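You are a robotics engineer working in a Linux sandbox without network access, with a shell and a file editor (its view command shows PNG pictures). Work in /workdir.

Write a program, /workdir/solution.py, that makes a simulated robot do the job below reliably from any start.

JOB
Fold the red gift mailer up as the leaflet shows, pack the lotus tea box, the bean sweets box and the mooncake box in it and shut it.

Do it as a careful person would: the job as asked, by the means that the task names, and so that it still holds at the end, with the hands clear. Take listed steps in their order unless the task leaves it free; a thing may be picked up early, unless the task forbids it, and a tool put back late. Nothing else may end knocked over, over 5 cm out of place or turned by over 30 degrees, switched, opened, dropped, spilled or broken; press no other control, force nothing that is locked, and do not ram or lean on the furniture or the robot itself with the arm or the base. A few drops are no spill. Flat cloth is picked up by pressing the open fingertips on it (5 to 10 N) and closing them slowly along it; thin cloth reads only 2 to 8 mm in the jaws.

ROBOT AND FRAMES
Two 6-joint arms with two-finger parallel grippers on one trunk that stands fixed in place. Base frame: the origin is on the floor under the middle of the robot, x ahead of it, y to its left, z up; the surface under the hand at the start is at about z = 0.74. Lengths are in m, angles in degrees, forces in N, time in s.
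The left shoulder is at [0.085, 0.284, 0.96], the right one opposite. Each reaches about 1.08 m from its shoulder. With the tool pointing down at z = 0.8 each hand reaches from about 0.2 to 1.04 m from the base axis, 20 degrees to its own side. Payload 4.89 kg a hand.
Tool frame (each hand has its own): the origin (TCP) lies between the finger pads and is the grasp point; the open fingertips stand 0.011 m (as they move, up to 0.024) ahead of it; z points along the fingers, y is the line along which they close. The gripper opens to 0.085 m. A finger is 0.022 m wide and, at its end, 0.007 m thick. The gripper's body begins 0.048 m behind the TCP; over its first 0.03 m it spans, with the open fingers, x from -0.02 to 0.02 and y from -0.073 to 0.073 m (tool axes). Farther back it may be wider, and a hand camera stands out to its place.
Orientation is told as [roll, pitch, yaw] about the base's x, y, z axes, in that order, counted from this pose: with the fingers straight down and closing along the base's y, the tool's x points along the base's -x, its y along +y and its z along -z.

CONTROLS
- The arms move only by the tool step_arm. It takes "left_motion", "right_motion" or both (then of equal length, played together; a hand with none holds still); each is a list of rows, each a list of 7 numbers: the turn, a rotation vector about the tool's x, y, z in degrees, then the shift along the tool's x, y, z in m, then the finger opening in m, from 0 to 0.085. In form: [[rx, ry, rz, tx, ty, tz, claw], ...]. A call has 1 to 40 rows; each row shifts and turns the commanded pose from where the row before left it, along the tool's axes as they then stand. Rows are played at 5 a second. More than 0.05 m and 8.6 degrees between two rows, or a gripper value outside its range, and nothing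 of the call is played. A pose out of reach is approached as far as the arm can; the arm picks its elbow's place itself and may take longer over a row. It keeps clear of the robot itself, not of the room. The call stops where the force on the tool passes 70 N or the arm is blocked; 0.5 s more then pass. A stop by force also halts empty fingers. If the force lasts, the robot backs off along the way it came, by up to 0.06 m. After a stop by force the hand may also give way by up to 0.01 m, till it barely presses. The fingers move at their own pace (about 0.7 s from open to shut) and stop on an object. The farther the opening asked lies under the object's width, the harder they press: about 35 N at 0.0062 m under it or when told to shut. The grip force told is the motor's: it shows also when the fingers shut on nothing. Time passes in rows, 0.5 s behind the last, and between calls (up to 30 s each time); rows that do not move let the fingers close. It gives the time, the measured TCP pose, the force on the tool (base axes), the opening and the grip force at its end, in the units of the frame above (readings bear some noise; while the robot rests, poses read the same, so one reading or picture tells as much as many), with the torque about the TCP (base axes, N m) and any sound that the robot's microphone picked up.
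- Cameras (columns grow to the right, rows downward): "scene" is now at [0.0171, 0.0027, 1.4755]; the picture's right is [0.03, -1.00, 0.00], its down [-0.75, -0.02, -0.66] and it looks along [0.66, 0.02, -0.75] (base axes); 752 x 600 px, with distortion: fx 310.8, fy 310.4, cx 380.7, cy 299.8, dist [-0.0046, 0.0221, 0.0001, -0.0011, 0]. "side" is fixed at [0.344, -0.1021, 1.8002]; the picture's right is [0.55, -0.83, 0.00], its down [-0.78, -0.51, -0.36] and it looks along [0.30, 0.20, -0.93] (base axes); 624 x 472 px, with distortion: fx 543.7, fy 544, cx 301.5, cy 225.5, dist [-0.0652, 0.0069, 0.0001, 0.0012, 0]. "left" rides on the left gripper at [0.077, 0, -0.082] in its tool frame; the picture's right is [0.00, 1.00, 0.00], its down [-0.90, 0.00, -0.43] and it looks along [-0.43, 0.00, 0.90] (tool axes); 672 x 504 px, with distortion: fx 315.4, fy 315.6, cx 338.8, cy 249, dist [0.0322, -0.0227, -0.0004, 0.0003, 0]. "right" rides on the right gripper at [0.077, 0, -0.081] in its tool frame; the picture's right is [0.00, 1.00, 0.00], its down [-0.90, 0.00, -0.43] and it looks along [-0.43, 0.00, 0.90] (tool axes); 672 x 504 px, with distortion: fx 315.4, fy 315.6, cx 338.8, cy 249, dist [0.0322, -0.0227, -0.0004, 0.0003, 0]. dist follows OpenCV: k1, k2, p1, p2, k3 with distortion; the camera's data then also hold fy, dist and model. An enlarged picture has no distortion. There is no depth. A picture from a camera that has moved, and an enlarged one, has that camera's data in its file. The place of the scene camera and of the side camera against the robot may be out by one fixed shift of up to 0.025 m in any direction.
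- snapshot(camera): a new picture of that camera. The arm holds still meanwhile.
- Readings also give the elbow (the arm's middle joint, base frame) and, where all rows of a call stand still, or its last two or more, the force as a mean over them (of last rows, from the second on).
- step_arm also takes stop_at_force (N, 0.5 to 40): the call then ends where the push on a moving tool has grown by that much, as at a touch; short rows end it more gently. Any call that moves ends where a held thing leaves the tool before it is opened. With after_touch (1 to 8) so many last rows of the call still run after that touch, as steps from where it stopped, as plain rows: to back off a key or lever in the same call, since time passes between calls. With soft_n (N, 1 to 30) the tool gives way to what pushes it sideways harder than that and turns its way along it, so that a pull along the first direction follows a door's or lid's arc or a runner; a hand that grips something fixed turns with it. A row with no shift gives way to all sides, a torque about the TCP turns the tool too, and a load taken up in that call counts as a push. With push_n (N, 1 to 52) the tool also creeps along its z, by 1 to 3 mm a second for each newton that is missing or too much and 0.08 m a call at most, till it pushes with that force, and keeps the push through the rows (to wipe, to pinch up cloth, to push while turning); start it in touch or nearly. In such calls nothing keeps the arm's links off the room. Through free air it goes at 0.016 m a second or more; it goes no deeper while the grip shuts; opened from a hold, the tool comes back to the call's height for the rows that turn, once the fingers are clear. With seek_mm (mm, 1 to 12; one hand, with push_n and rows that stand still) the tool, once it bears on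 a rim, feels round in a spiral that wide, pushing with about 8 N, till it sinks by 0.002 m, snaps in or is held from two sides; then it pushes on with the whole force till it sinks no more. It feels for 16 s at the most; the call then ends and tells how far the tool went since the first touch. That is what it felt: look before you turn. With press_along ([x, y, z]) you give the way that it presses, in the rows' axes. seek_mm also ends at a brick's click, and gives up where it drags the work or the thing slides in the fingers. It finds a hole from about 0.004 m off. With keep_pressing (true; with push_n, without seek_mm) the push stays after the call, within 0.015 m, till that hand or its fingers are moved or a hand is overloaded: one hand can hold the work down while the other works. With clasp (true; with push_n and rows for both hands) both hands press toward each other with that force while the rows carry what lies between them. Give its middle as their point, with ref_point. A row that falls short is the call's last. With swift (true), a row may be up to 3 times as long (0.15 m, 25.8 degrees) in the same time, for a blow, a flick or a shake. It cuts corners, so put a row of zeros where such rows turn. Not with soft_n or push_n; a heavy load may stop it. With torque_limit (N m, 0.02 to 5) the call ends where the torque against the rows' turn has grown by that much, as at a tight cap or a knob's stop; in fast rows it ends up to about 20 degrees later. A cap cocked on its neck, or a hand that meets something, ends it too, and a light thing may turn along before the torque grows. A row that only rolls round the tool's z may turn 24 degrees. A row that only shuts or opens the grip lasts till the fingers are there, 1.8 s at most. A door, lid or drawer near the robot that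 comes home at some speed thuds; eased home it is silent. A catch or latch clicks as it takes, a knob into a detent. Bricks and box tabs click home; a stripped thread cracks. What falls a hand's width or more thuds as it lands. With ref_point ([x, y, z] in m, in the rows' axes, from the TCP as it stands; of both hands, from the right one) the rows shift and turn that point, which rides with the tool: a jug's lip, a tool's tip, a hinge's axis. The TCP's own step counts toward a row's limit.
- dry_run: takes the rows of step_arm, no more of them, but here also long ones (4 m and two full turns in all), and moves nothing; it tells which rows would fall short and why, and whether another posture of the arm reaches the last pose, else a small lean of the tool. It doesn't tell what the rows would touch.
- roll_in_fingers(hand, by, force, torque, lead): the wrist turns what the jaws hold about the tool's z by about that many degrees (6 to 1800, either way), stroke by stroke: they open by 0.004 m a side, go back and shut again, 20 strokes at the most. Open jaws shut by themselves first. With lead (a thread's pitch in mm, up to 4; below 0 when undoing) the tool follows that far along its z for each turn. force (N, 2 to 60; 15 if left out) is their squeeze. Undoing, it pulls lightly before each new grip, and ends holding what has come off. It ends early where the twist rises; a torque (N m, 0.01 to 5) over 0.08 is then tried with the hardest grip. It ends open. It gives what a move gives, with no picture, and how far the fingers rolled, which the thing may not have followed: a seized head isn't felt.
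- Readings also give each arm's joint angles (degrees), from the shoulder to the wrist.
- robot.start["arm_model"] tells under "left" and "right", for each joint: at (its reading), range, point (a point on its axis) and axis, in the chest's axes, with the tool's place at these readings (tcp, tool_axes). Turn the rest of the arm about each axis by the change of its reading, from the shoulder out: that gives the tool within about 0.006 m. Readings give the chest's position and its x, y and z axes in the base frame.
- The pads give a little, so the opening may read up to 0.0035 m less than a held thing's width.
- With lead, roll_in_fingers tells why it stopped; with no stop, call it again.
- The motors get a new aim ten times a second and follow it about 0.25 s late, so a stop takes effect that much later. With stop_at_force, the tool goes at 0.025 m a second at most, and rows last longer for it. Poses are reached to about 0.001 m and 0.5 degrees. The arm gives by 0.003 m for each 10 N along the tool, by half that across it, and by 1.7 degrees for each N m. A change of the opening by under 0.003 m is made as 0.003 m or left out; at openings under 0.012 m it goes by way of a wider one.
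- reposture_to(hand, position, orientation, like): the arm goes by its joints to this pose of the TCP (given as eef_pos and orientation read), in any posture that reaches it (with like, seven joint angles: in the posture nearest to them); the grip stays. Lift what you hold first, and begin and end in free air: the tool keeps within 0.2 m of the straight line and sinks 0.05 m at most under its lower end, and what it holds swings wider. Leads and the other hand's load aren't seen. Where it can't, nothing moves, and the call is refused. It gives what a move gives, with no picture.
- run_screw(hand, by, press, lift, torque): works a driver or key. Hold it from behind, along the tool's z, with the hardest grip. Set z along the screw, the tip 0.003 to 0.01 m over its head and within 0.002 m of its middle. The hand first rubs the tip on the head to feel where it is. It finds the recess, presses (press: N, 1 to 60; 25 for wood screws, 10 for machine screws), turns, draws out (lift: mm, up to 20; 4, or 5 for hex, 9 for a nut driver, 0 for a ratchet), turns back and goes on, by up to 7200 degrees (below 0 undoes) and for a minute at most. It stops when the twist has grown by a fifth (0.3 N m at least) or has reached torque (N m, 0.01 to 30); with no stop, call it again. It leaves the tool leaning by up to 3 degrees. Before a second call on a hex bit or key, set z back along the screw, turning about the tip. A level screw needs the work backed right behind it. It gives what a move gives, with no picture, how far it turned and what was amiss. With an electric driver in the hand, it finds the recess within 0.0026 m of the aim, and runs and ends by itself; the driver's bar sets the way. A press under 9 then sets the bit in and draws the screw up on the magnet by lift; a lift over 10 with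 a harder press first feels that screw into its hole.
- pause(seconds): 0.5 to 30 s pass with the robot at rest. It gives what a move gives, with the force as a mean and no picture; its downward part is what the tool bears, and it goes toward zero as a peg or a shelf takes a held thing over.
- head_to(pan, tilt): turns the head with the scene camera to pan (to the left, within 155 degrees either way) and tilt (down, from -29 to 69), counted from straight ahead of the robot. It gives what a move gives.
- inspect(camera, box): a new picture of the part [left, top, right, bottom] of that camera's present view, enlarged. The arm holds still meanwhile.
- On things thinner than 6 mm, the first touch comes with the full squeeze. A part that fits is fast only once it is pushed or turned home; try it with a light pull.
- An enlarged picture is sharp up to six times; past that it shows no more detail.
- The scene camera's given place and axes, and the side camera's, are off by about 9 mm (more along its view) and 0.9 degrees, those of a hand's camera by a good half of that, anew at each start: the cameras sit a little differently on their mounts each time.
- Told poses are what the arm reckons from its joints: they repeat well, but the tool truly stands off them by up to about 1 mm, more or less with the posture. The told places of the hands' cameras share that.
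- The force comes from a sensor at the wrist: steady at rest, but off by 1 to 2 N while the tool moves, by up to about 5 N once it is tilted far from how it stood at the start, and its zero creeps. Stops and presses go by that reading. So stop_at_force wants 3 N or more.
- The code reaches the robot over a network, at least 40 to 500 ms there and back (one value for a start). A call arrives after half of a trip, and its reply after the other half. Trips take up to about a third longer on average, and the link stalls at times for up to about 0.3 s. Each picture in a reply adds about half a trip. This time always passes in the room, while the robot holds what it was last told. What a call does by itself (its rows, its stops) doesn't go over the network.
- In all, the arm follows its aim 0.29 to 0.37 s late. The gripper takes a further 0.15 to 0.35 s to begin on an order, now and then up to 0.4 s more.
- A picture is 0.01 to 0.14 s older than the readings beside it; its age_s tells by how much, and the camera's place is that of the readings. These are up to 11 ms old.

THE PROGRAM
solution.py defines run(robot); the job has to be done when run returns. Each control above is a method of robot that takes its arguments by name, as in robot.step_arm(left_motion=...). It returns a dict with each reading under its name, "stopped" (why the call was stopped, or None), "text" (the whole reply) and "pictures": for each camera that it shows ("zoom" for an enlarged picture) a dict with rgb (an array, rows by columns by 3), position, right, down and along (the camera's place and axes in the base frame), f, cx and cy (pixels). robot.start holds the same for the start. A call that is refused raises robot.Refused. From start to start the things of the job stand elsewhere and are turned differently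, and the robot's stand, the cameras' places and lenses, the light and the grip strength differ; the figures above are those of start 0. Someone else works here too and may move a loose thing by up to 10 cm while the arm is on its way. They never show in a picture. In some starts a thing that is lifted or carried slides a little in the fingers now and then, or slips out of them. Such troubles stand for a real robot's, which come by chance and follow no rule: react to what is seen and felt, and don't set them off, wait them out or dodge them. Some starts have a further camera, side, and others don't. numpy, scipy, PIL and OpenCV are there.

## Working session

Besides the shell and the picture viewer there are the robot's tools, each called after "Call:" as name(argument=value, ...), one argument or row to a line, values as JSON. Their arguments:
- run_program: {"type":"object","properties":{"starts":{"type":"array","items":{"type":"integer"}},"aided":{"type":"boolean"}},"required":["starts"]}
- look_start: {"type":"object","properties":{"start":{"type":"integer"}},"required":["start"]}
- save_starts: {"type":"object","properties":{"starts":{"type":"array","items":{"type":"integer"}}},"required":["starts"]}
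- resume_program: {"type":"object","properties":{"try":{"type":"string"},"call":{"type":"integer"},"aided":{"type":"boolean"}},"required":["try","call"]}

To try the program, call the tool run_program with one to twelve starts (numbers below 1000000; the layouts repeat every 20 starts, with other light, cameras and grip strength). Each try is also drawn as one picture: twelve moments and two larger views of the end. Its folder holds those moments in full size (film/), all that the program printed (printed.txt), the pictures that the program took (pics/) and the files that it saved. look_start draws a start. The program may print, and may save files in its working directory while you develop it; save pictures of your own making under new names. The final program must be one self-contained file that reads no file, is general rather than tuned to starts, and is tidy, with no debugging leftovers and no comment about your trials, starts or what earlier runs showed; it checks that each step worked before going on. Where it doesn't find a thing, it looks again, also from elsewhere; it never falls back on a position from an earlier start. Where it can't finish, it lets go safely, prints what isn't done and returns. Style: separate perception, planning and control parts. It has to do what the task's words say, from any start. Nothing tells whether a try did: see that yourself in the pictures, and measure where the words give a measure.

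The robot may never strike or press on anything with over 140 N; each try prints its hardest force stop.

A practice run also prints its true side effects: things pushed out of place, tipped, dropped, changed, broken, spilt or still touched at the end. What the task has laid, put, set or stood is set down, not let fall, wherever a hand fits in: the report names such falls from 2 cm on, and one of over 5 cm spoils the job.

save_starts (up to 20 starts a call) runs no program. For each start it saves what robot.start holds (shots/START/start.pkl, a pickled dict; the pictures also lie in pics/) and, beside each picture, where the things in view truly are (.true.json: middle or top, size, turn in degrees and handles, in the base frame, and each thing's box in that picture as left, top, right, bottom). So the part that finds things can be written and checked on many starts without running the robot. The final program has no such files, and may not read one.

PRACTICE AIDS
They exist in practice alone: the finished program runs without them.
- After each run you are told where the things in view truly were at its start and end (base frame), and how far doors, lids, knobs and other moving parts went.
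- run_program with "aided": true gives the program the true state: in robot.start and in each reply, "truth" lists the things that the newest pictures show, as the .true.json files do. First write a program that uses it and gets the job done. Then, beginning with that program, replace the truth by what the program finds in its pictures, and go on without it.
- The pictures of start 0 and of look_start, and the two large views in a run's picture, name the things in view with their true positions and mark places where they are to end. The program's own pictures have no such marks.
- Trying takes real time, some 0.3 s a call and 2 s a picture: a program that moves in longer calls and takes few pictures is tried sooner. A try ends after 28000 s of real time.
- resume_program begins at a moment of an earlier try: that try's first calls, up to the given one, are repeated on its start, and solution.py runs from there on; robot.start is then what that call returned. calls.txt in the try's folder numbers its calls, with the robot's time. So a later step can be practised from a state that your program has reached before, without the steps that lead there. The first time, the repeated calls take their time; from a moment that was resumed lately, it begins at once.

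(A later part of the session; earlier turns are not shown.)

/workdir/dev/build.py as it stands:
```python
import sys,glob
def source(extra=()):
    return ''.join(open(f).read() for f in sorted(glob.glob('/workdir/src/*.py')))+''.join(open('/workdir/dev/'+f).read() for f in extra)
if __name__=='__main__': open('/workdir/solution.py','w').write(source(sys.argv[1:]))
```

Call:
resume_program(
  try="038_start120",
  call=352,
  aided=true,
)

```text
start 120: the program ran to its end; ended at 731 s after 28 calls; force stops 0; side effects: none; picture: runs/041_start120/film.png
truly, at the start (base frame, m): red gift mailer middle [0.658, -0.042, 0.741], turned -13.0 degrees; lotus tea box middle [0.617, -0.332, 0.75], turned 144.0 degrees; red gift mailer inside top [0.659, -0.038, 0.743], turned -13.0 degrees; bean sweets box middle [0.698, 0.323, 0.749], turned 160.0 degrees; mooncake box middle [0.701, 0.418, 0.751], turned -164.0 degrees; red gift mailer tuck flap middle [0.718, 0.208, 0.741], turned to -0.0 degrees (shut 90.0, open 0.0); red gift mailer left front ear middle [0.526, -0.1, 0.741], turned to -0.0 degrees (shut 90.0, open 0.0); red gift mailer front wall middle [0.638, -0.128, 0.741], turned to 0.0 degrees (shut 90.0, open 0.0); red gift mailer left lid wing middle [0.596, 0.152, 0.741], turned to 0.0 degrees (shut 90.0, open 0.0); red gift mailer lid middle [0.699, 0.127, 0.741], turned to -0.0 degrees (shut 90.0, open 0.0); red gift mailer left outer wall middle [0.536, -0.013, 0.741], turned to -0.0 degrees (shut 90.0, open 0.0); red gift mailer left wall top middle [0.503, -0.005, 0.741], turned to -0.0 degrees (shut 90.0, open 0.0); red gift mailer left inner wall middle [0.469, 0.003, 0.741], turned to -0.0 degrees (shut 90.0, open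 0.0); red gift mailer right lid wing middle [0.801, 0.103, 0.741], turned to 0.0 degrees (shut 90.0, open 0.0); red gift mailer right front ear middle [0.75, -0.153, 0.741], turned to -0.0 degrees (shut 90.0, open 0.0); red gift mailer back wall middle [0.679, 0.043, 0.741], turned to -0.0 degrees (shut 90.0, open 0.0)
truly, at the end (base frame, m): red gift mailer middle [0.575, -0.004, 0.741], turned -91.0 degrees; bean sweets box middle [0.576, 0.046, 0.752], turned 90.0 degrees; mooncake box middle [0.577, -0.002, 0.754], turned 179.0 degrees; red gift mailer lid middle [0.575, -0.004, 0.802], turned to 91.4 degrees (shut 90.0, open 0.0); red gift mailer right wall top middle [0.574, -0.095, 0.805], turned to 82.8 degrees (shut 90.0, open 0.0); red gift mailer front wall middle [0.518, -0.004, 0.773], turned to 89.4 degrees (shut 90.0, open 0.0); red gift mailer tuck flap middle [0.521, -0.004, 0.772], turned to 88.1 degrees (shut 90.0, open 0.0); red gift mailer right lid wing middle [0.575, -0.086, 0.779], turned to 90.1 degrees (shut 90.0, open 0.0); red gift mailer right front ear middle [0.542, -0.094, 0.772], turned to 89.5 degrees (shut 90.0, open 0.0); red gift mailer right inner wall middle [0.574, -0.091, 0.774], turned to 96.5 degrees (shut 90.0, open 0.0); red gift mailer right outer wall middle [0.574, -0.098, 0.773], turned to 89.6 degrees (shut 90.0, open 0.0); red gift mailer left wall top middle [0.576, 0.086, 0.805], turned to 83.3 degrees (shut 90.0, open 0.0); red gift mailer back wall middle [0.631, -0.005, 0.773], turned to 91.0 degrees (shut 90.0, open 0.0); red gift mailer left lid wing middle [0.577, 0.077, 0.779], turned to 90.0 degrees (shut 90.0, open 0.0); red gift mailer left front ear middle [0.544, 0.086, 0.772], turned to 89.5 degrees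 (shut 90.0, open 0.0); red gift mailer left inner wall middle [0.576, 0.082, 0.774], turned to 96.0 degrees (shut 90.0, open 0.0)
truly, parts that move: red gift mailer tuck flap turns from 90 (shut) to 0 (open) degrees: -0 at the start, -0 to 114.6 on the way, 88.1 at the end; red gift mailer left front ear turns from 90 (shut) to 0 (open) degrees: -0 at the start, -0 to 89.5 on the way, 89.5 at the end; red gift mailer front wall turns from 90 (shut) to 0 (open) degrees: 0 at the start, 0 to 89.8 on the way, 89.4 at the end; red gift mailer left lid wing turns from 90 (shut) to 0 (open) degrees: 0 at the start, 0 to 90.1 on the way, 90 at the end; red gift mailer lid turns from 90 (shut) to 0 (open) degrees: -0 at the start, -0 to 91.5 on the way, 91.4 at the end; red gift mailer left outer wall turns from 90 (shut) to 0 (open) degrees: -0 at the start, -0 to 89.6 on the way, 89.6 at the end; red gift mailer left wall top turns from 90 (shut) to 0 (open) degrees: -0 at the start, -0 to 83.3 on the way, 83.3 at the end; red gift mailer left inner wall turns from 90 (shut) to 0 (open) degrees: -0 at the start, -0 to 96 on the way, 96 at the end
```

```bash
cd /workdir; cp /tmp/sol_038.py solution.py; d=$(ls -d runs/*_start120 | tail -1); echo $d; cut -c1-220 $d/log.txt
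```

```text
runs/041_start120
left off [ 0.2 -1.8 -0.   0.2 -0.3 -0.1  0. ] right off [ 2.6 -0.5  3.1 -0.  -0.2 -0.1  0.5]
#3 t675 L 0,66,44.3 F-2,3,-3 | R 0,7,145.2 F1,-3,5 w47 @580,-4,-91  l:49,-1,13,-1 b:-49,0,12,1 m:-2,1,14,0
#5 t679 L 0,66,44.4 F-2,3,-3 | R 1,-8,121.2 F-0,-3,2 w47 @580,-4,-91  l:49,-1,13,-1 b:-49,0,12,1 m:-2,1,14,0
#7 t682 L -0,66,44.4 F-2,3,-3 | R 0,-17,102.6 F1,-3,4 w48 @580,-4,-91  l:49,-1,13,-1 b:-49,0,12,1 m:-2,1,14,0
#9 t685 L -0,66,44.4 F-3,3,-3 | R 0,-23,84.3 F2,-5,4 w48 @580,-4,-91  l:49,-1,13,-1 b:-49,0,12,1 m:-2,1,14,0
#11 t687 L -0,69,44.3 F-2,2,-2 | R 1,-30,77.9 F0,-0,1 w53 @577,-4,-91  l:49,2,13,-1 b:-49,0,12,1 m:-2,1,14,0
#13 t689 L -0,71,44.3 F-3,1,-3 | R 1,-34,77.1 F0,-1,0 w59 @575,-4,-91  l:49,4,13,-1 b:-50,1,12,1 m:-2,2,14,0
#15 t691 L -0,71,44.3 F-2,1,-2 | R 1,-37,76.8 F-1,-1,2 w65 @575,-4,-91  l:49,4,13,-1 b:-50,0,12,1 m:-2,2,14,0
#17 t693 L -1,71,44.3 F-2,1,-2 | R 0,-39,69.6 F2,-2,4 w65 @575,-5,-91  l:48,4,13,-1 b:-51,0,12,1 m:-3,2,14,0
#19 t695 L -1,71,44.3 F-2,2,-2 | R -0,-39,62.5 F0,-1,4 w65 @575,-5,-91  l:48,4,13,-1 b:-51,0,12,1 m:-3,2,14,0
#21 t697 L -1,71,44.3 F-2,1,-2 | R -0,-38,58.7 F2,-1,8 w66 @575,-5,-91  l:48,4,13,-1 b:-51,0,12,1 m:-3,2,14,0
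#23 t704 L -0,71,44.3 F-2,1,-2 | R 1,-39,58.7 F2,-1,8 w66 @575,-4,-91  l:49,4,13,-1 b:-50,0,12,1 m:-2,2,14,0
#25 t708 L -1,84,49.5 F-2,1,-2 | R 21,-38,135.5 F1,-0,-1 w65 @575,-4,-91  l:49,4,13,-1 b:-50,0,12,1 m:-2,2,14,0
#27 t710 L -171,71,154.6 F-3,1,-2 | R 21,-38,135.5 F0,-1,-1 w65 @575,-4,-91  l:49,4,13,-1 b:-50,0,12,1 m:-2,2,14,0
left to do 0
end 91.4 88.1
```

```bash
cd /workdir; python3 dev/build.py; cmp solution.py /tmp/sol_038.py && cmp solution.py runs/038_start112/solution.py && echo "clean final build"
```

```text
clean final build
```

Call:
run_program(
  starts=[124,125,126,127,128,129,130,131],
)

```text
start 124: the program ran to its end; ended at 720 s after 385 calls; force stops 0; side effects: none; picture: runs/042_start124/film.png
truly, at the start (base frame, m): red gift mailer middle [0.62, 0.093, 0.741], turned 101.0 degrees; lotus tea box middle [0.631, -0.24, 0.75], turned -68.0 degrees; red gift mailer inside top [0.616, 0.092, 0.743], turned 101.0 degrees; bean sweets box middle [0.7, 0.564, 0.749], turned -153.0 degrees; mooncake box middle [0.581, 0.388, 0.751], turned -73.0 degrees; red gift mailer left back ear middle [0.556, -0.036, 0.741], turned to 0.0 degrees (shut 90.0, open 0.0); red gift mailer left lid wing middle [0.467, -0.043, 0.741], turned to 0.0 degrees (shut 90.0, open 0.0); red gift mailer left inner wall middle [0.656, -0.098, 0.741], turned to 0.0 degrees (shut 90.0, open 0.0); red gift mailer left wall top middle [0.649, -0.064, 0.741], turned to 0.0 degrees (shut 90.0, open 0.0); red gift mailer left outer wall middle [0.643, -0.03, 0.741], turned to -0.0 degrees (shut 90.0, open 0.0); red gift mailer back wall middle [0.533, 0.077, 0.741], turned to -0.0 degrees (shut 90.0, open 0.0); red gift mailer lid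 middle [0.448, 0.061, 0.741], turned to -0.0 degrees (shut 90.0, open 0.0); red gift mailer left front ear middle [0.726, -0.004, 0.741], turned to -0.0 degrees (shut 90.0, open 0.0); red gift mailer tuck flap middle [0.367, 0.045, 0.741], turned to -0.0 degrees (shut 90.0, open 0.0); red gift mailer front wall middle [0.706, 0.11, 0.741], turned to 0.0 degrees (shut 90.0, open 0.0); red gift mailer right lid wing middle [0.428, 0.164, 0.741], turned to 0.0 degrees (shut 90.0, open 0.0)
truly, at the end (base frame, m): red gift mailer middle [0.576, -0.001, 0.741], turned -91.0 degrees; lotus tea box middle [0.577, -0.051, 0.753], turned -92.0 degrees; red gift mailer inside top [0.58, -0.002, 0.743], turned -91.0 degrees; bean sweets box middle [0.578, 0.049, 0.752], turned -90.0 degrees; mooncake box middle [0.576, 0.0, 0.754], turned -92.0 degrees; red gift mailer right wall top middle [0.575, -0.092, 0.805], turned to 82.1 degrees (shut 90.0, open 0.0); red gift mailer left wall top middle [0.577, 0.089, 0.805], turned to 81.0 degrees (shut 90.0, open 0.0); red gift mailer left front ear middle [0.545, 0.089, 0.772], turned to 89.5 degrees (shut 90.0, open 0.0); red gift mailer right front ear middle [0.544, -0.091, 0.772], turned to 89.5 degrees (shut 90.0, open 0.0); red gift mailer right outer wall middle [0.575, -0.095, 0.773], turned to 89.6 degrees (shut 90.0, open 0.0); red gift mailer left outer wall middle [0.577, 0.092, 0.773], turned to 89.6 degrees (shut 90.0, open 0.0); red gift mailer right lid wing middle [0.576, -0.084, 0.779], turned to 89.7 degrees (shut 90.0, open 0.0); red gift mailer left lid wing middle [0.578, 0.08, 0.779], turned to 90.9 degrees (shut 90.0, open 0.0); red gift mailer right inner wall middle [0.575, -0.088, 0.774], turned to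 97.2 degrees (shut 90.0, open 0.0); red gift mailer left inner wall middle [0.577, 0.085, 0.775], turned to 98.2 degrees (shut 90.0, open 0.0); red gift mailer right back ear middle [0.606, -0.092, 0.771], turned to 89.5 degrees (shut 90.0, open 0.0)
truly, parts that move: red gift mailer left back ear turns from 90 (shut) to 0 (open) degrees: 0 at the start, -2.8 to 142.7 on the way, 89.5 at the end; red gift mailer left lid wing turns from 90 (shut) to 0 (open) degrees: 0 at the start, 0 to 155.2 on the way, 90.9 at the end; red gift mailer left inner wall turns from 90 (shut) to 0 (open) degrees: 0 at the start, 0 to 108 on the way, 98.2 at the end; red gift mailer left wall top turns from 90 (shut) to 0 (open) degrees: 0 at the start, 0 to 99.4 on the way, 81 at the end; red gift mailer left outer wall turns from 90 (shut) to 0 (open) degrees: -0 at the start, -0.1 to 90.4 on the way, 89.6 at the end; red gift mailer back wall turns from 90 (shut) to 0 (open) degrees: -0 at the start, -0 to 91.2 on the way, 91 at the end; red gift mailer lid turns from 90 (shut) to 0 (open) degrees: -0 at the start, -2 to 91.4 on the way, 91.4 at the end; red gift mailer left front ear turns from 90 (shut) to 0 (open) degrees: -0 at the start, -3.7 to 149.6 on the way, 89.5 at the end
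The mailer is folded, packed and shut.

start 125: the program ran to its end; ended at 729 s after 388 calls; force stops 0; side effects: none; picture: runs/042_start125/film.png
truly, at the start (base frame, m): red gift mailer middle [0.479, 0.139, 0.741], turned 149.0 degrees; lotus tea box middle [0.531, -0.168, 0.75], turned 88.0 degrees; red gift mailer inside top [0.477, 0.136, 0.743], turned 149.0 degrees; bean sweets box middle [0.558, 0.343, 0.749], turned 70.0 degrees; mooncake box middle [0.422, 0.356, 0.751], turned 38.0 degrees; red gift mailer left back ear middle [0.534, 0.006, 0.741], turned to 0.0 degrees (shut 90.0, open 0.0); red gift mailer left lid wing middle [0.481, -0.065, 0.741], turned to 0.0 degrees (shut 90.0, open 0.0); red gift mailer left wall top middle [0.617, 0.058, 0.741], turned to 0.0 degrees (shut 90.0, open 0.0); red gift mailer left outer wall middle [0.587, 0.076, 0.741], turned to -0.0 degrees (shut 90.0, open 0.0); red gift mailer left inner wall middle [0.646, 0.041, 0.741], turned to 0.0 degrees (shut 90.0, open 0.0); red gift mailer back wall middle [0.434, 0.063, 0.741], turned to -0.0 degrees (shut 90.0, open 0.0); red gift mailer lid middle [0.39, -0.011, 0.741], turned to -0.0 degrees (shut 90.0, open 0.0); red gift mailer left front ear middle [0.622, 0.156, 0.741], turned to -0.0 degrees (shut 90.0, open 0.0); red gift mailer tuck flap middle [0.348, -0.082, 0.741], turned to -0.0 degrees (shut 90.0, open 0.0); red gift mailer front wall middle [0.524, 0.215, 0.741], turned to 0.0 degrees (shut 90.0, open 0.0); red gift mailer right back ear middle [0.336, 0.123, 0.741], turned to 0.0 degrees (shut 90.0, open 0.0)
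truly, at the end (base frame, m): red gift mailer middle [0.59, -0.003, 0.741], turned -92.0 degrees; lotus tea box middle [0.591, -0.055, 0.753], turned 87.0 degrees; red gift mailer inside top [0.594, -0.004, 0.743], turned -92.0 degrees; bean sweets box middle [0.594, 0.046, 0.752], turned 89.0 degrees; mooncake box middle [0.593, -0.004, 0.754], turned 89.0 degrees; red gift mailer right wall top middle [0.587, -0.094, 0.805], turned to 82.3 degrees (shut 90.0, open 0.0); red gift mailer left wall top middle [0.592, 0.087, 0.805], turned to 81.5 degrees (shut 90.0, open 0.0); red gift mailer left front ear middle [0.56, 0.088, 0.772], turned to 89.5 degrees (shut 90.0, open 0.0); red gift mailer right front ear middle [0.555, -0.093, 0.772], turned to 89.5 degrees (shut 90.0, open 0.0); red gift mailer right outer wall middle [0.587, -0.097, 0.773], turned to 89.6 degrees (shut 90.0, open 0.0); red gift mailer left outer wall middle [0.592, 0.09, 0.773], turned to 89.6 degrees (shut 90.0, open 0.0); red gift mailer right lid wing middle [0.588, -0.086, 0.779], turned to 89.1 degrees (shut 90.0, open 0.0); red gift mailer left lid wing middle [0.593, 0.078, 0.779], turned to 90.0 degrees (shut 90.0, open 0.0); red gift mailer right inner wall middle [0.587, -0.09, 0.774], turned to 96.9 degrees (shut 90.0, open 0.0); red gift mailer left inner wall middle [0.592, 0.083, 0.775], turned to 97.7 degrees (shut 90.0, open 0.0); red gift mailer right back ear middle [0.618, -0.094, 0.771], turned to 89.5 degrees (shut 90.0, open 0.0)
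truly, parts that move: red gift mailer left back ear turns from 90 (shut) to 0 (open) degrees: 0 at the start, -2.9 to 145 on the way, 89.5 at the end; red gift mailer left lid wing turns from 90 (shut) to 0 (open) degrees: 0 at the start, 0 to 154.7 on the way, 90 at the end; red gift mailer left wall top turns from 90 (shut) to 0 (open) degrees: 0 at the start, 0 to 99.2 on the way, 81.5 at the end; red gift mailer left outer wall turns from 90 (shut) to 0 (open) degrees: -0 at the start, -0 to 90.4 on the way, 89.6 at the end; red gift mailer left inner wall turns from 90 (shut) to 0 (open) degrees: 0 at the start, 0 to 108.1 on the way, 97.7 at the end; red gift mailer back wall turns from 90 (shut) to 0 (open) degrees: -0 at the start, -0 to 91.2 on the way, 91 at the end; red gift mailer lid turns from 90 (shut) to 0 (open) degrees: -0 at the start, -1.9 to 91.4 on the way, 91.4 at the end; red gift mailer left front ear turns from 90 (shut) to 0 (open) degrees: -0 at the start, -5.3 to 147.7 on the way, 89.5 at the end
The mailer is folded, packed and shut.

start 126: the program ran to its end; ended at 670 s after 350 calls; force stops 0; side effects: none; picture: runs/042_start126/film.png
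truly, at the start (base frame, m): red gift mailer middle [0.651, 0.149, 0.741], turned -30.0 degrees; lotus tea box middle [0.636, -0.16, 0.75], turned 8.0 degrees; red gift mailer inside top [0.653, 0.152, 0.743], turned -30.0 degrees; bean sweets box middle [0.749, 0.554, 0.749], turned -145.0 degrees; mooncake box middle [0.603, 0.485, 0.751], turned 74.0 degrees; red gift mailer left lid wing middle [0.647, 0.353, 0.741], turned to 0.0 degrees (shut 90.0, open 0.0); red gift mailer front wall middle [0.607, 0.073, 0.741], turned to 0.0 degrees (shut 90.0, open 0.0); red gift mailer right front ear middle [0.708, 0.016, 0.741], turned to -0.0 degrees (shut 90.0, open 0.0); red gift mailer left back ear middle [0.595, 0.281, 0.741], turned to 0.0 degrees (shut 90.0, open 0.0); red gift mailer left inner wall middle [0.483, 0.245, 0.741], turned to 0.0 degrees (shut 90.0, open 0.0); red gift mailer left front ear middle [0.508, 0.131, 0.741], turned to -0.0 degrees (shut 90.0, open 0.0); red gift mailer left wall top middle [0.512, 0.228, 0.741], turned to 0.0 degrees (shut 90.0, open 0.0); red gift mailer left outer wall middle [0.543, 0.211, 0.741], turned to -0.0 degrees (shut 90.0, open 0.0); red gift mailer right outer wall middle [0.759, 0.086, 0.741], turned to -0.0 degrees (shut 90.0, open 0.0); red gift mailer right wall top middle [0.79, 0.069, 0.741], turned to 0.0 degrees (shut 90.0, open 0.0); red gift mailer lid middle [0.738, 0.3, 0.741], turned to -0.0 degrees (shut 90.0, open 0.0)
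truly, at the end (base frame, m): red gift mailer middle [0.583, -0.003, 0.741], turned -91.0 degrees; lotus tea box middle [0.584, -0.052, 0.753], turned -93.0 degrees; red gift mailer inside top [0.587, -0.003, 0.743], turned -91.0 degrees; bean sweets box middle [0.589, 0.048, 0.752], turned -90.0 degrees; mooncake box middle [0.588, -0.001, 0.754], turned 89.0 degrees; red gift mailer right wall top middle [0.581, -0.093, 0.805], turned to 84.6 degrees (shut 90.0, open 0.0); red gift mailer left wall top middle [0.586, 0.087, 0.805], turned to 82.2 degrees (shut 90.0, open 0.0); red gift mailer left front ear middle [0.554, 0.088, 0.772], turned to 89.5 degrees (shut 90.0, open 0.0); red gift mailer right front ear middle [0.549, -0.092, 0.772], turned to 89.5 degrees (shut 90.0, open 0.0); red gift mailer right outer wall middle [0.581, -0.096, 0.773], turned to 89.6 degrees (shut 90.0, open 0.0); red gift mailer left outer wall middle [0.586, 0.091, 0.773], turned to 89.6 degrees (shut 90.0, open 0.0); red gift mailer right lid wing middle [0.582, -0.085, 0.779], turned to 89.1 degrees (shut 90.0, open 0.0); red gift mailer left lid wing middle [0.587, 0.079, 0.779], turned to 90.1 degrees (shut 90.0, open 0.0); red gift mailer right inner wall middle [0.581, -0.089, 0.774], turned to 94.7 degrees (shut 90.0, open 0.0); red gift mailer left inner wall middle [0.586, 0.084, 0.774], turned to 97.1 degrees (shut 90.0, open 0.0); red gift mailer right back ear middle [0.612, -0.094, 0.771], turned to 89.5 degrees (shut 90.0, open 0.0)
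truly, parts that move: red gift mailer left lid wing turns from 90 (shut) to 0 (open) degrees: 0 at the start, 0 to 154.4 on the way, 90.1 at the end; red gift mailer front wall turns from 90 (shut) to 0 (open) degrees: 0 at the start, -4.1 to 137.8 on the way, 89.4 at the end; red gift mailer right front ear turns from 90 (shut) to 0 (open) degrees: -0 at the start, -5.9 to 147.2 on the way, 89.5 at the end; red gift mailer left back ear turns from 90 (shut) to 0 (open) degrees: 0 at the start, -3 to 144.8 on the way, 89.5 at the end; red gift mailer left inner wall turns from 90 (shut) to 0 (open) degrees: 0 at the start, 0 to 108.6 on the way, 97.1 at the end; red gift mailer left front ear turns from 90 (shut) to 0 (open) degrees: -0 at the start, -5.9 to 148.6 on the way, 89.5 at the end; red gift mailer left wall top turns from 90 (shut) to 0 (open) degrees: 0 at the start, 0 to 99.4 on the way, 82.2 at the end; red gift mailer left outer wall turns from 90 (shut) to 0 (open) degrees: -0 at the start, -0 to 90.4 on the way, 89.6 at the end
The mailer is folded, packed and shut.

start 127: the program ran to its end; ended at 114 s after 72 calls; force stops 0; side effects: gift box on the floor; picture: runs/042_start127/film.png
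truly, at the start (base frame, m): red gift mailer middle [0.576, 0.024, 0.741], turned -36.0 degrees; lotus tea box middle [0.538, -0.237, 0.75], turned -128.0 degrees; red gift mailer inside top [0.578, 0.027, 0.743], turned -36.0 degrees; bean sweets box middle [0.803, 0.432, 0.749], turned 106.0 degrees; mooncake box middle [0.582, 0.359, 0.751], turned 10.0 degrees; red gift mailer right front ear middle [0.618, -0.114, 0.741], turned to -0.0 degrees (shut 90.0, open 0.0); red gift mailer front wall middle [0.524, -0.047, 0.741], turned to 0.0 degrees (shut 90.0, open 0.0); red gift mailer right outer wall middle [0.677, -0.05, 0.741], turned to -0.0 degrees (shut 90.0, open 0.0); red gift mailer right wall top middle [0.705, -0.07, 0.741], turned to 0.0 degrees (shut 90.0, open 0.0); red gift mailer left front ear middle [0.432, 0.021, 0.741], turned to -0.0 degrees (shut 90.0, open 0.0); red gift mailer right inner wall middle [0.733, -0.09, 0.741], turned to 0.0 degrees (shut 90.0, open 0.0); red gift mailer left lid wing middle [0.594, 0.227, 0.741], turned to 0.0 degrees (shut 90.0, open 0.0); red gift mailer right back ear middle [0.72, 0.026, 0.741], turned to 0.0 degrees (shut 90.0, open 0.0); red gift mailer tuck flap middle [0.727, 0.232, 0.741], turned to -0.0 degrees (shut 90.0, open 0.0); red gift mailer left outer wall middle [0.475, 0.097, 0.741], turned to -0.0 degrees (shut 90.0, open 0.0); red gift mailer back wall middle [0.628, 0.095, 0.741], turned to -0.0 degrees (shut 90.0, open 0.0)
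truly, at the end (base frame, m): red gift mailer middle [0.386, 0.297, 0.027], turned 16.0 degrees; lotus tea box middle [0.527, -0.381, 0.75], turned -90.0 degrees; red gift mailer inside top [0.387, 0.293, 0.026], turned 16.0 degrees; bean sweets box middle [0.803, 0.432, 0.749], turned 106.0 degrees; mooncake box middle [0.582, 0.359, 0.751], turned 10.0 degrees
truly, parts that move: red gift mailer right front ear turns from 90 (shut) to 0 (open) degrees: -0 at the start, -0 to -0 on the way, 0 at the end; red gift mailer front wall turns from 90 (shut) to 0 (open) degrees: 0 at the start, -3.9 to 0.8 on the way, 0.8 at the end; red gift mailer right outer wall turns from 90 (shut) to 0 (open) degrees: -0 at the start, -0 to -0 on the way, 0 at the end; red gift mailer right wall top turns from 90 (shut) to 0 (open) degrees: 0 at the start, 0 to 0.1 on the way, 0.1 at the end; red gift mailer left front ear turns from 90 (shut) to 0 (open) degrees: -0 at the start, -0 to 1.5 on the way, 1.3 at the end; red gift mailer right inner wall turns from 90 (shut) to 0 (open) degrees: 0 at the start, 0 to 0 on the way, -0 at the end; red gift mailer left lid wing turns from 90 (shut) to 0 (open) degrees: 0 at the start, 0 to 0 on the way, 0 at the end; red gift mailer right back ear turns from 90 (shut) to 0 (open) degrees: 0 at the start, -0.2 to 0 on the way, -0.2 at the end
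Could not fold up the back wall: the mailer cannot be made out
Stopped: the mailer cannot be made out
Not done: fold up the back wall, fold up the front wall, fold in the right ears, fold in the left ears, roll the right wall over its ears, roll the left wall over its ears, pack the lotus tea box, pack the bean sweets box, pack the mooncake box, fold in the left wing, fold in the right wing, fold in the tuck flap, shut the lid

start 128: the program ran to its end; ended at 767 s after 365 calls; force stops 0; side effects: none; picture: runs/042_start128/film.png
truly, at the start (base frame, m): red gift mailer middle [0.548, 0.038, 0.741], turned -95.0 degrees; lotus tea box middle [0.397, -0.178, 0.75], turned 135.0 degrees; red gift mailer inside top [0.552, 0.037, 0.743], turned -95.0 degrees; bean sweets box middle [0.649, 0.403, 0.749], turned 139.0 degrees; mooncake box middle [0.668, 0.251, 0.751], turned -30.0 degrees; red gift mailer right inner wall middle [0.53, -0.156, 0.741], turned to 0.0 degrees (shut 90.0, open 0.0); red gift mailer right wall top middle [0.534, -0.121, 0.741], turned to 0.0 degrees (shut 90.0, open 0.0); red gift mailer right outer wall middle [0.537, -0.087, 0.741], turned to -0.0 degrees (shut 90.0, open 0.0); red gift mailer right back ear middle [0.624, -0.085, 0.741], turned to 0.0 degrees (shut 90.0, open 0.0); red gift mailer right front ear middle [0.451, -0.069, 0.741], turned to -0.0 degrees (shut 90.0, open 0.0); red gift mailer left inner wall middle [0.566, 0.231, 0.741], turned to 0.0 degrees (shut 90.0, open 0.0); red gift mailer right lid wing middle [0.713, -0.083, 0.741], turned to 0.0 degrees (shut 90.0, open 0.0); red gift mailer left wall top middle [0.563, 0.197, 0.741], turned to 0.0 degrees (shut 90.0, open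 0.0); red gift mailer back wall middle [0.636, 0.03, 0.741], turned to -0.0 degrees (shut 90.0, open 0.0); red gift mailer front wall middle [0.461, 0.046, 0.741], turned to 0.0 degrees (shut 90.0, open 0.0); red gift mailer left outer wall middle [0.559, 0.162, 0.741], turned to -0.0 degrees (shut 90.0, open 0.0)
truly, at the end (base frame, m): red gift mailer middle [0.588, -0.004, 0.741], turned -91.0 degrees; lotus tea box middle [0.591, -0.054, 0.753], turned 88.0 degrees; red gift mailer inside top [0.592, -0.004, 0.743], turned -91.0 degrees; bean sweets box middle [0.592, 0.046, 0.752], turned 90.0 degrees; mooncake box middle [0.59, -0.003, 0.754], turned -2.0 degrees; red gift mailer right wall top middle [0.586, -0.094, 0.805], turned to 82.1 degrees (shut 90.0, open 0.0); red gift mailer left wall top middle [0.59, 0.086, 0.805], turned to 81.8 degrees (shut 90.0, open 0.0); red gift mailer left front ear middle [0.558, 0.087, 0.772], turned to 89.5 degrees (shut 90.0, open 0.0); red gift mailer right front ear middle [0.555, -0.093, 0.772], turned to 89.5 degrees (shut 90.0, open 0.0); red gift mailer right outer wall middle [0.586, -0.097, 0.773], turned to 89.6 degrees (shut 90.0, open 0.0); red gift mailer left outer wall middle [0.59, 0.09, 0.773], turned to 89.6 degrees (shut 90.0, open 0.0); red gift mailer right lid wing middle [0.588, -0.086, 0.779], turned to 89.7 degrees (shut 90.0, open 0.0); red gift mailer left lid wing middle [0.591, 0.078, 0.779], turned to 90.3 degrees (shut 90.0, open 0.0); red gift mailer right inner wall middle [0.587, -0.09, 0.774], turned to 97.2 degrees (shut 90.0, open 0.0); red gift mailer left inner wall middle [0.59, 0.083, 0.774], turned to 97.5 degrees (shut 90.0, open 0.0); red gift mailer right back ear middle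 [0.617, -0.094, 0.771], turned to 89.5 degrees (shut 90.0, open 0.0)
truly, parts that move: red gift mailer right inner wall turns from 90 (shut) to 0 (open) degrees: 0 at the start, 0 to 110.6 on the way, 97.2 at the end; red gift mailer right wall top turns from 90 (shut) to 0 (open) degrees: 0 at the start, 0 to 98.8 on the way, 82.1 at the end; red gift mailer right outer wall turns from 90 (shut) to 0 (open) degrees: -0 at the start, -0 to 90.4 on the way, 89.6 at the end; red gift mailer right back ear turns from 90 (shut) to 0 (open) degrees: 0 at the start, -1.2 to 142.7 on the way, 89.5 at the end; red gift mailer right front ear turns from 90 (shut) to 0 (open) degrees: -0 at the start, -4.9 to 145.7 on the way, 89.5 at the end; red gift mailer left inner wall turns from 90 (shut) to 0 (open) degrees: 0 at the start, 0 to 108.1 on the way, 97.5 at the end; red gift mailer right lid wing turns from 90 (shut) to 0 (open) degrees: 0 at the start, 0 to 154 on the way, 89.7 at the end; red gift mailer left wall top turns from 90 (shut) to 0 (open) degrees: 0 at the start, 0 to 99.3 on the way, 81.8 at the end
The mailer is folded, packed and shut.

start 129: the program ran to its end; ended at 761 s after 347 calls; force stops 0; side effects: none; picture: runs/042_start129/film.png
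truly, at the start (base frame, m): red gift mailer middle [0.578, -0.108, 0.741], turned -71.0 degrees; lotus tea box middle [0.623, -0.437, 0.75], turned -76.0 degrees; red gift mailer inside top [0.582, -0.107, 0.743], turned -71.0 degrees; bean sweets box middle [0.78, 0.144, 0.749], turned -135.0 degrees; mooncake box middle [0.586, 0.177, 0.751], turned 30.0 degrees; red gift mailer left lid wing middle [0.71, 0.048, 0.741], turned to 0.0 degrees (shut 90.0, open 0.0); red gift mailer left back ear middle [0.623, 0.028, 0.741], turned to 0.0 degrees (shut 90.0, open 0.0); red gift mailer right inner wall middle [0.64, -0.292, 0.741], turned to 0.0 degrees (shut 90.0, open 0.0); red gift mailer left inner wall middle [0.516, 0.076, 0.741], turned to 0.0 degrees (shut 90.0, open 0.0); red gift mailer right wall top middle [0.629, -0.26, 0.741], turned to 0.0 degrees (shut 90.0, open 0.0); red gift mailer left wall top middle [0.527, 0.043, 0.741], turned to 0.0 degrees (shut 90.0, open 0.0); red gift mailer right outer wall middle [0.618, -0.227, 0.741], turned to -0.0 degrees (shut 90.0, open 0.0); red gift mailer right front ear middle [0.533, -0.245, 0.741], turned to -0.0 degrees (shut 90.0, open 0.0); red gift mailer left outer wall middle [0.538, 0.01, 0.741], turned to -0.0 degrees (shut 90.0, open 0.0); red gift mailer right back ear middle [0.697, -0.189, 0.741], turned to 0.0 degrees (shut 90.0, open 0.0); red gift mailer lid middle [0.743, -0.052, 0.741], turned to -0.0 degrees (shut 90.0, open 0.0)
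truly, at the end (base frame, m): red gift mailer middle [0.584, -0.001, 0.741], turned -90.0 degrees; lotus tea box middle [0.585, -0.05, 0.753], turned -92.0 degrees; red gift mailer inside top [0.588, -0.001, 0.743], turned -90.0 degrees; bean sweets box middle [0.589, 0.051, 0.752], turned -90.0 degrees; mooncake box middle [0.587, 0.002, 0.754], turned -2.0 degrees; red gift mailer right wall top middle [0.583, -0.091, 0.805], turned to 82.3 degrees (shut 90.0, open 0.0); red gift mailer left wall top middle [0.585, 0.089, 0.805], turned to 81.7 degrees (shut 90.0, open 0.0); red gift mailer right front ear middle [0.551, -0.091, 0.772], turned to 89.5 degrees (shut 90.0, open 0.0); red gift mailer left front ear middle [0.553, 0.09, 0.772], turned to 89.5 degrees (shut 90.0, open 0.0); red gift mailer right outer wall middle [0.583, -0.094, 0.773], turned to 89.6 degrees (shut 90.0, open 0.0); red gift mailer left outer wall middle [0.585, 0.093, 0.773], turned to 89.6 degrees (shut 90.0, open 0.0); red gift mailer right lid wing middle [0.584, -0.082, 0.779], turned to 91.0 degrees (shut 90.0, open 0.0); red gift mailer left lid wing middle [0.586, 0.081, 0.779], turned to 89.9 degrees (shut 90.0, open 0.0); red gift mailer right inner wall middle [0.583, -0.087, 0.774], turned to 97.0 degrees (shut 90.0, open 0.0); red gift mailer left inner wall middle [0.585, 0.086, 0.775], turned to 97.6 degrees (shut 90.0, open 0.0); red gift mailer right back ear middle [0.614, -0.091, 0.771], turned to 89.5 degrees (shut 90.0, open 0.0)
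truly, parts that move: red gift mailer left lid wing turns from 90 (shut) to 0 (open) degrees: 0 at the start, 0 to 154.1 on the way, 89.9 at the end; red gift mailer left back ear turns from 90 (shut) to 0 (open) degrees: 0 at the start, -3.1 to 143.5 on the way, 89.5 at the end; red gift mailer right inner wall turns from 90 (shut) to 0 (open) degrees: 0 at the start, 0 to 108.7 on the way, 97 at the end; red gift mailer left inner wall turns from 90 (shut) to 0 (open) degrees: 0 at the start, 0 to 109.5 on the way, 97.6 at the end; red gift mailer right wall top turns from 90 (shut) to 0 (open) degrees: 0 at the start, 0 to 99.5 on the way, 82.3 at the end; red gift mailer left wall top turns from 90 (shut) to 0 (open) degrees: 0 at the start, 0 to 99.3 on the way, 81.7 at the end; red gift mailer right outer wall turns from 90 (shut) to 0 (open) degrees: -0 at the start, -0 to 90.4 on the way, 89.6 at the end; red gift mailer right front ear turns from 90 (shut) to 0 (open) degrees: -0 at the start, -5.8 to 149.8 on the way, 89.5 at the end
The mailer is folded, packed and shut.

start 130: the program ran to its end; ended at 731 s after 387 calls; force stops 0; side effects: none; picture: runs/042_start130/film.png
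truly, at the start (base frame, m): red gift mailer middle [0.65, -0.084, 0.741], turned 23.0 degrees; lotus tea box middle [0.451, -0.419, 0.75], turned 146.0 degrees; red gift mailer inside top [0.649, -0.08, 0.743], turned 23.0 degrees; bean sweets box middle [0.556, 0.32, 0.749], turned 0.0 degrees; mooncake box middle [0.771, 0.25, 0.751], turned -81.0 degrees; red gift mailer tuck flap middle [0.549, 0.153, 0.741], turned to -0.0 degrees (shut 90.0, open 0.0); red gift mailer right lid wing middle [0.678, 0.119, 0.741], turned to 0.0 degrees (shut 90.0, open 0.0); red gift mailer lid middle [0.581, 0.077, 0.741], turned to -0.0 degrees (shut 90.0, open 0.0); red gift mailer left front ear middle [0.579, -0.209, 0.741], turned to -0.0 degrees (shut 90.0, open 0.0); red gift mailer front wall middle [0.685, -0.164, 0.741], turned to 0.0 degrees (shut 90.0, open 0.0); red gift mailer right back ear middle [0.722, 0.041, 0.741], turned to 0.0 degrees (shut 90.0, open 0.0); red gift mailer left outer wall middle [0.535, -0.133, 0.741], turned to -0.0 degrees (shut 90.0, open 0.0); red gift mailer left wall top middle [0.503, -0.147, 0.741], turned to 0.0 degrees (shut 90.0, open 0.0); red gift mailer left inner wall middle [0.472, -0.16, 0.741], turned to 0.0 degrees (shut 90.0, open 0.0); red gift mailer back wall middle [0.615, -0.003, 0.741], turned to -0.0 degrees (shut 90.0, open 0.0); red gift mailer left lid wing middle [0.484, 0.035, 0.741], turned to 0.0 degrees (shut 90.0, open 0.0)
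truly, at the end (base frame, m): red gift mailer middle [0.588, 0.001, 0.741], turned -86.0 degrees; lotus tea box middle [0.594, -0.047, 0.753], turned 93.0 degrees; red gift mailer inside top [0.592, 0.001, 0.743], turned -86.0 degrees; bean sweets box middle [0.589, 0.051, 0.752], turned 95.0 degrees; mooncake box middle [0.589, 0.002, 0.754], turned -86.0 degrees; red gift mailer left wall top middle [0.582, 0.091, 0.805], turned to 82.3 degrees (shut 90.0, open 0.0); red gift mailer right wall top middle [0.594, -0.089, 0.805], turned to 81.7 degrees (shut 90.0, open 0.0); red gift mailer right front ear middle [0.562, -0.091, 0.772], turned to 89.5 degrees (shut 90.0, open 0.0); red gift mailer left front ear middle [0.55, 0.089, 0.772], turned to 89.5 degrees (shut 90.0, open 0.0); red gift mailer left outer wall middle [0.581, 0.094, 0.773], turned to 89.6 degrees (shut 90.0, open 0.0); red gift mailer left lid wing middle [0.583, 0.083, 0.779], turned to 90.4 degrees (shut 90.0, open 0.0); red gift mailer right outer wall middle [0.594, -0.092, 0.773], turned to 89.6 degrees (shut 90.0, open 0.0); red gift mailer left inner wall middle [0.582, 0.087, 0.774], turned to 97.0 degrees (shut 90.0, open 0.0); red gift mailer right lid wing middle [0.594, -0.081, 0.779], turned to 89.1 degrees (shut 90.0, open 0.0); red gift mailer right inner wall middle [0.594, -0.085, 0.775], turned to 97.6 degrees (shut 90.0, open 0.0); red gift mailer left back ear middle [0.612, 0.093, 0.771], turned to 89.5 degrees (shut 90.0, open 0.0)
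truly, parts that move: red gift mailer tuck flap turns from 90 (shut) to 0 (open) degrees: -0 at the start, -0 to 115.2 on the way, 88.1 at the end; red gift mailer right lid wing turns from 90 (shut) to 0 (open) degrees: 0 at the start, -0.7 to 153.2 on the way, 89.1 at the end; red gift mailer lid turns from 90 (shut) to 0 (open) degrees: -0 at the start, -1.6 to 91.5 on the way, 91.5 at the end; red gift mailer left front ear turns from 90 (shut) to 0 (open) degrees: -0 at the start, -7.8 to 147 on the way, 89.5 at the end; red gift mailer front wall turns from 90 (shut) to 0 (open) degrees: 0 at the start, -4.4 to 138.7 on the way, 89.4 at the end; red gift mailer right back ear turns from 90 (shut) to 0 (open) degrees: 0 at the start, -1.2 to 146.4 on the way, 89.5 at the end; red gift mailer left outer wall turns from 90 (shut) to 0 (open) degrees: -0 at the start, -0 to 90.4 on the way, 89.6 at the end; red gift mailer left wall top turns from 90 (shut) to 0 (open) degrees: 0 at the start, 0 to 99.4 on the way, 82.3 at the end
The mailer is folded, packed and shut.

start 131: the program ran to its end; ended at 820 s after 386 calls; force stops 0; side effects: none; picture: runs/042_start131/film.png
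truly, at the start (base frame, m): red gift mailer middle [0.667, -0.017, 0.741], turned 135.0 degrees; lotus tea box middle [0.58, -0.418, 0.75], turned -64.0 degrees; red gift mailer inside top [0.664, -0.02, 0.743], turned 135.0 degrees; bean sweets box middle [0.654, 0.218, 0.749], turned 159.0 degrees; mooncake box middle [0.502, 0.283, 0.751], turned -100.0 degrees; red gift mailer lid middle [0.543, -0.14, 0.741], turned to -0.0 degrees (shut 90.0, open 0.0); red gift mailer tuck flap middle [0.485, -0.199, 0.741], turned to -0.0 degrees (shut 90.0, open 0.0); red gift mailer left lid wing middle [0.618, -0.215, 0.741], turned to 0.0 degrees (shut 90.0, open 0.0); red gift mailer back wall middle [0.604, -0.079, 0.741], turned to -0.0 degrees (shut 90.0, open 0.0); red gift mailer right lid wing middle [0.469, -0.066, 0.741], turned to 0.0 degrees (shut 90.0, open 0.0); red gift mailer left back ear middle [0.687, -0.16, 0.741], turned to 0.0 degrees (shut 90.0, open 0.0); red gift mailer right back ear middle [0.524, 0.003, 0.741], turned to 0.0 degrees (shut 90.0, open 0.0); red gift mailer right inner wall middle [0.529, 0.12, 0.741], turned to 0.0 degrees (shut 90.0, open 0.0); red gift mailer right front ear middle [0.647, 0.125, 0.741], turned to -0.0 degrees (shut 90.0, open 0.0); red gift mailer right wall top middle [0.554, 0.096, 0.741], turned to 0.0 degrees (shut 90.0, open 0.0); red gift mailer right outer wall middle [0.578, 0.071, 0.741], turned to -0.0 degrees (shut 90.0, open 0.0)
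truly, at the end (base frame, m): red gift mailer middle [0.582, -0.003, 0.741], turned -92.0 degrees; lotus tea box middle [0.583, -0.053, 0.753], turned -94.0 degrees; red gift mailer inside top [0.586, -0.003, 0.743], turned -92.0 degrees; bean sweets box middle [0.587, 0.047, 0.752], turned 88.0 degrees; mooncake box middle [0.585, -0.002, 0.754], turned -95.0 degrees; red gift mailer right wall top middle [0.579, -0.093, 0.805], turned to 84.4 degrees (shut 90.0, open 0.0); red gift mailer left wall top middle [0.586, 0.087, 0.805], turned to 81.8 degrees (shut 90.0, open 0.0); red gift mailer left front ear middle [0.554, 0.088, 0.772], turned to 89.5 degrees (shut 90.0, open 0.0); red gift mailer right front ear middle [0.547, -0.092, 0.772], turned to 89.5 degrees (shut 90.0, open 0.0); red gift mailer right outer wall middle [0.578, -0.097, 0.773], turned to 89.6 degrees (shut 90.0, open 0.0); red gift mailer left outer wall middle [0.586, 0.09, 0.773], turned to 89.6 degrees (shut 90.0, open 0.0); red gift mailer right lid wing middle [0.58, -0.085, 0.779], turned to 89.8 degrees (shut 90.0, open 0.0); red gift mailer left lid wing middle [0.587, 0.079, 0.779], turned to 90.0 degrees (shut 90.0, open 0.0); red gift mailer right inner wall middle [0.579, -0.09, 0.774], turned to 94.9 degrees (shut 90.0, open 0.0); red gift mailer left inner wall middle [0.586, 0.083, 0.774], turned to 97.5 degrees (shut 90.0, open 0.0); red gift mailer right back ear middle [0.609, -0.095, 0.771], turned to 89.5 degrees (shut 90.0, open 0.0)
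truly, parts that move: red gift mailer lid turns from 90 (shut) to 0 (open) degrees: -0 at the start, -1.8 to 91.5 on the way, 91.4 at the end; red gift mailer tuck flap turns from 90 (shut) to 0 (open) degrees: -0 at the start, -0 to 115 on the way, 88.1 at the end; red gift mailer left lid wing turns from 90 (shut) to 0 (open) degrees: 0 at the start, 0 to 154.2 on the way, 90 at the end; red gift mailer back wall turns from 90 (shut) to 0 (open) degrees: -0 at the start, -0 to 91.2 on the way, 91 at the end; red gift mailer right lid wing turns from 90 (shut) to 0 (open) degrees: 0 at the start, -0.3 to 154 on the way, 89.8 at the end; red gift mailer left back ear turns from 90 (shut) to 0 (open) degrees: 0 at the start, -3 to 143.2 on the way, 89.5 at the end; red gift mailer right back ear turns from 90 (shut) to 0 (open) degrees: 0 at the start, -1.2 to 143.5 on the way, 89.5 at the end; red gift mailer right inner wall turns from 90 (shut) to 0 (open) degrees: 0 at the start, 0 to 107.9 on the way, 94.9 at the end
The mailer is folded, packed and shut.
```

```bash
cd /workdir; tail -42 runs/042_start127/calls.txt | tr '\n' ';'; ls runs/042_start127/pics | grep png | tr '\n' ' '; ls runs/042_start127/film
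```

```text
31 43.1 s step_arm;32 44.0 s step_arm;33 48.0 s step_arm;34 49.3 s step_arm;35 51.9 s step_arm;36 52.0 s snapshot;37 52.2 s snapshot;38 55.2 s step_arm;39 56.3 s step_arm;40 57.3 s step_arm;41 58.3 s step_arm;42 60.6 s step_arm;43 62.0 s step_arm;44 64.2 s step_arm;45 64.2 s snapshot;46 64.4 s snapshot;47 69.6 s step_arm;48 71.0 s step_arm;49 72.3 s step_arm;50 74.7 s step_arm;51 75.8 s step_arm;52 76.8 s step_arm;53 80.3 s step_arm;54 82.7 s step_arm;55 83.9 s step_arm;56 86.3 s step_arm;57 88.7 s step_arm;58 93.3 s pause;59 96.7 s step_arm;60 97.8 s step_arm;61 101.8 s step_arm;62 101.9 s snapshot;63 102.0 s snapshot;64 105.2 s step_arm;65 105.3 s snapshot;66 105.5 s snapshot;67 109.7 s step_arm;68 109.8 s snapshot;69 110.0 s snapshot;70 113.6 s step_arm;71 113.7 s snapshot;72 113.8 s snapshot;000_left.png 000_right.png 000_scene.png 000_side.png 001_scene.png 003_left.png 004_right.png 007_left.png 008_right.png 010_left.png 011_right.png 014_right.png 028_right.png 030_left.png 031_right.png 033_left.png 034_right.png 043_left.png 044_right.png 054_left.png 055_right.png 077_left.png 078_right.png 080_left.png 081_right.png 084_left.png 085_right.png 087_left.png 088_right.png 00_0s.png
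01_6s.png
02_15s.png
03_27s.png
04_42s.png
05_48s.png
06_61s.png
07_70s.png
08_80s.png
09_93s.png
10_102s.png
11_114s.png
```

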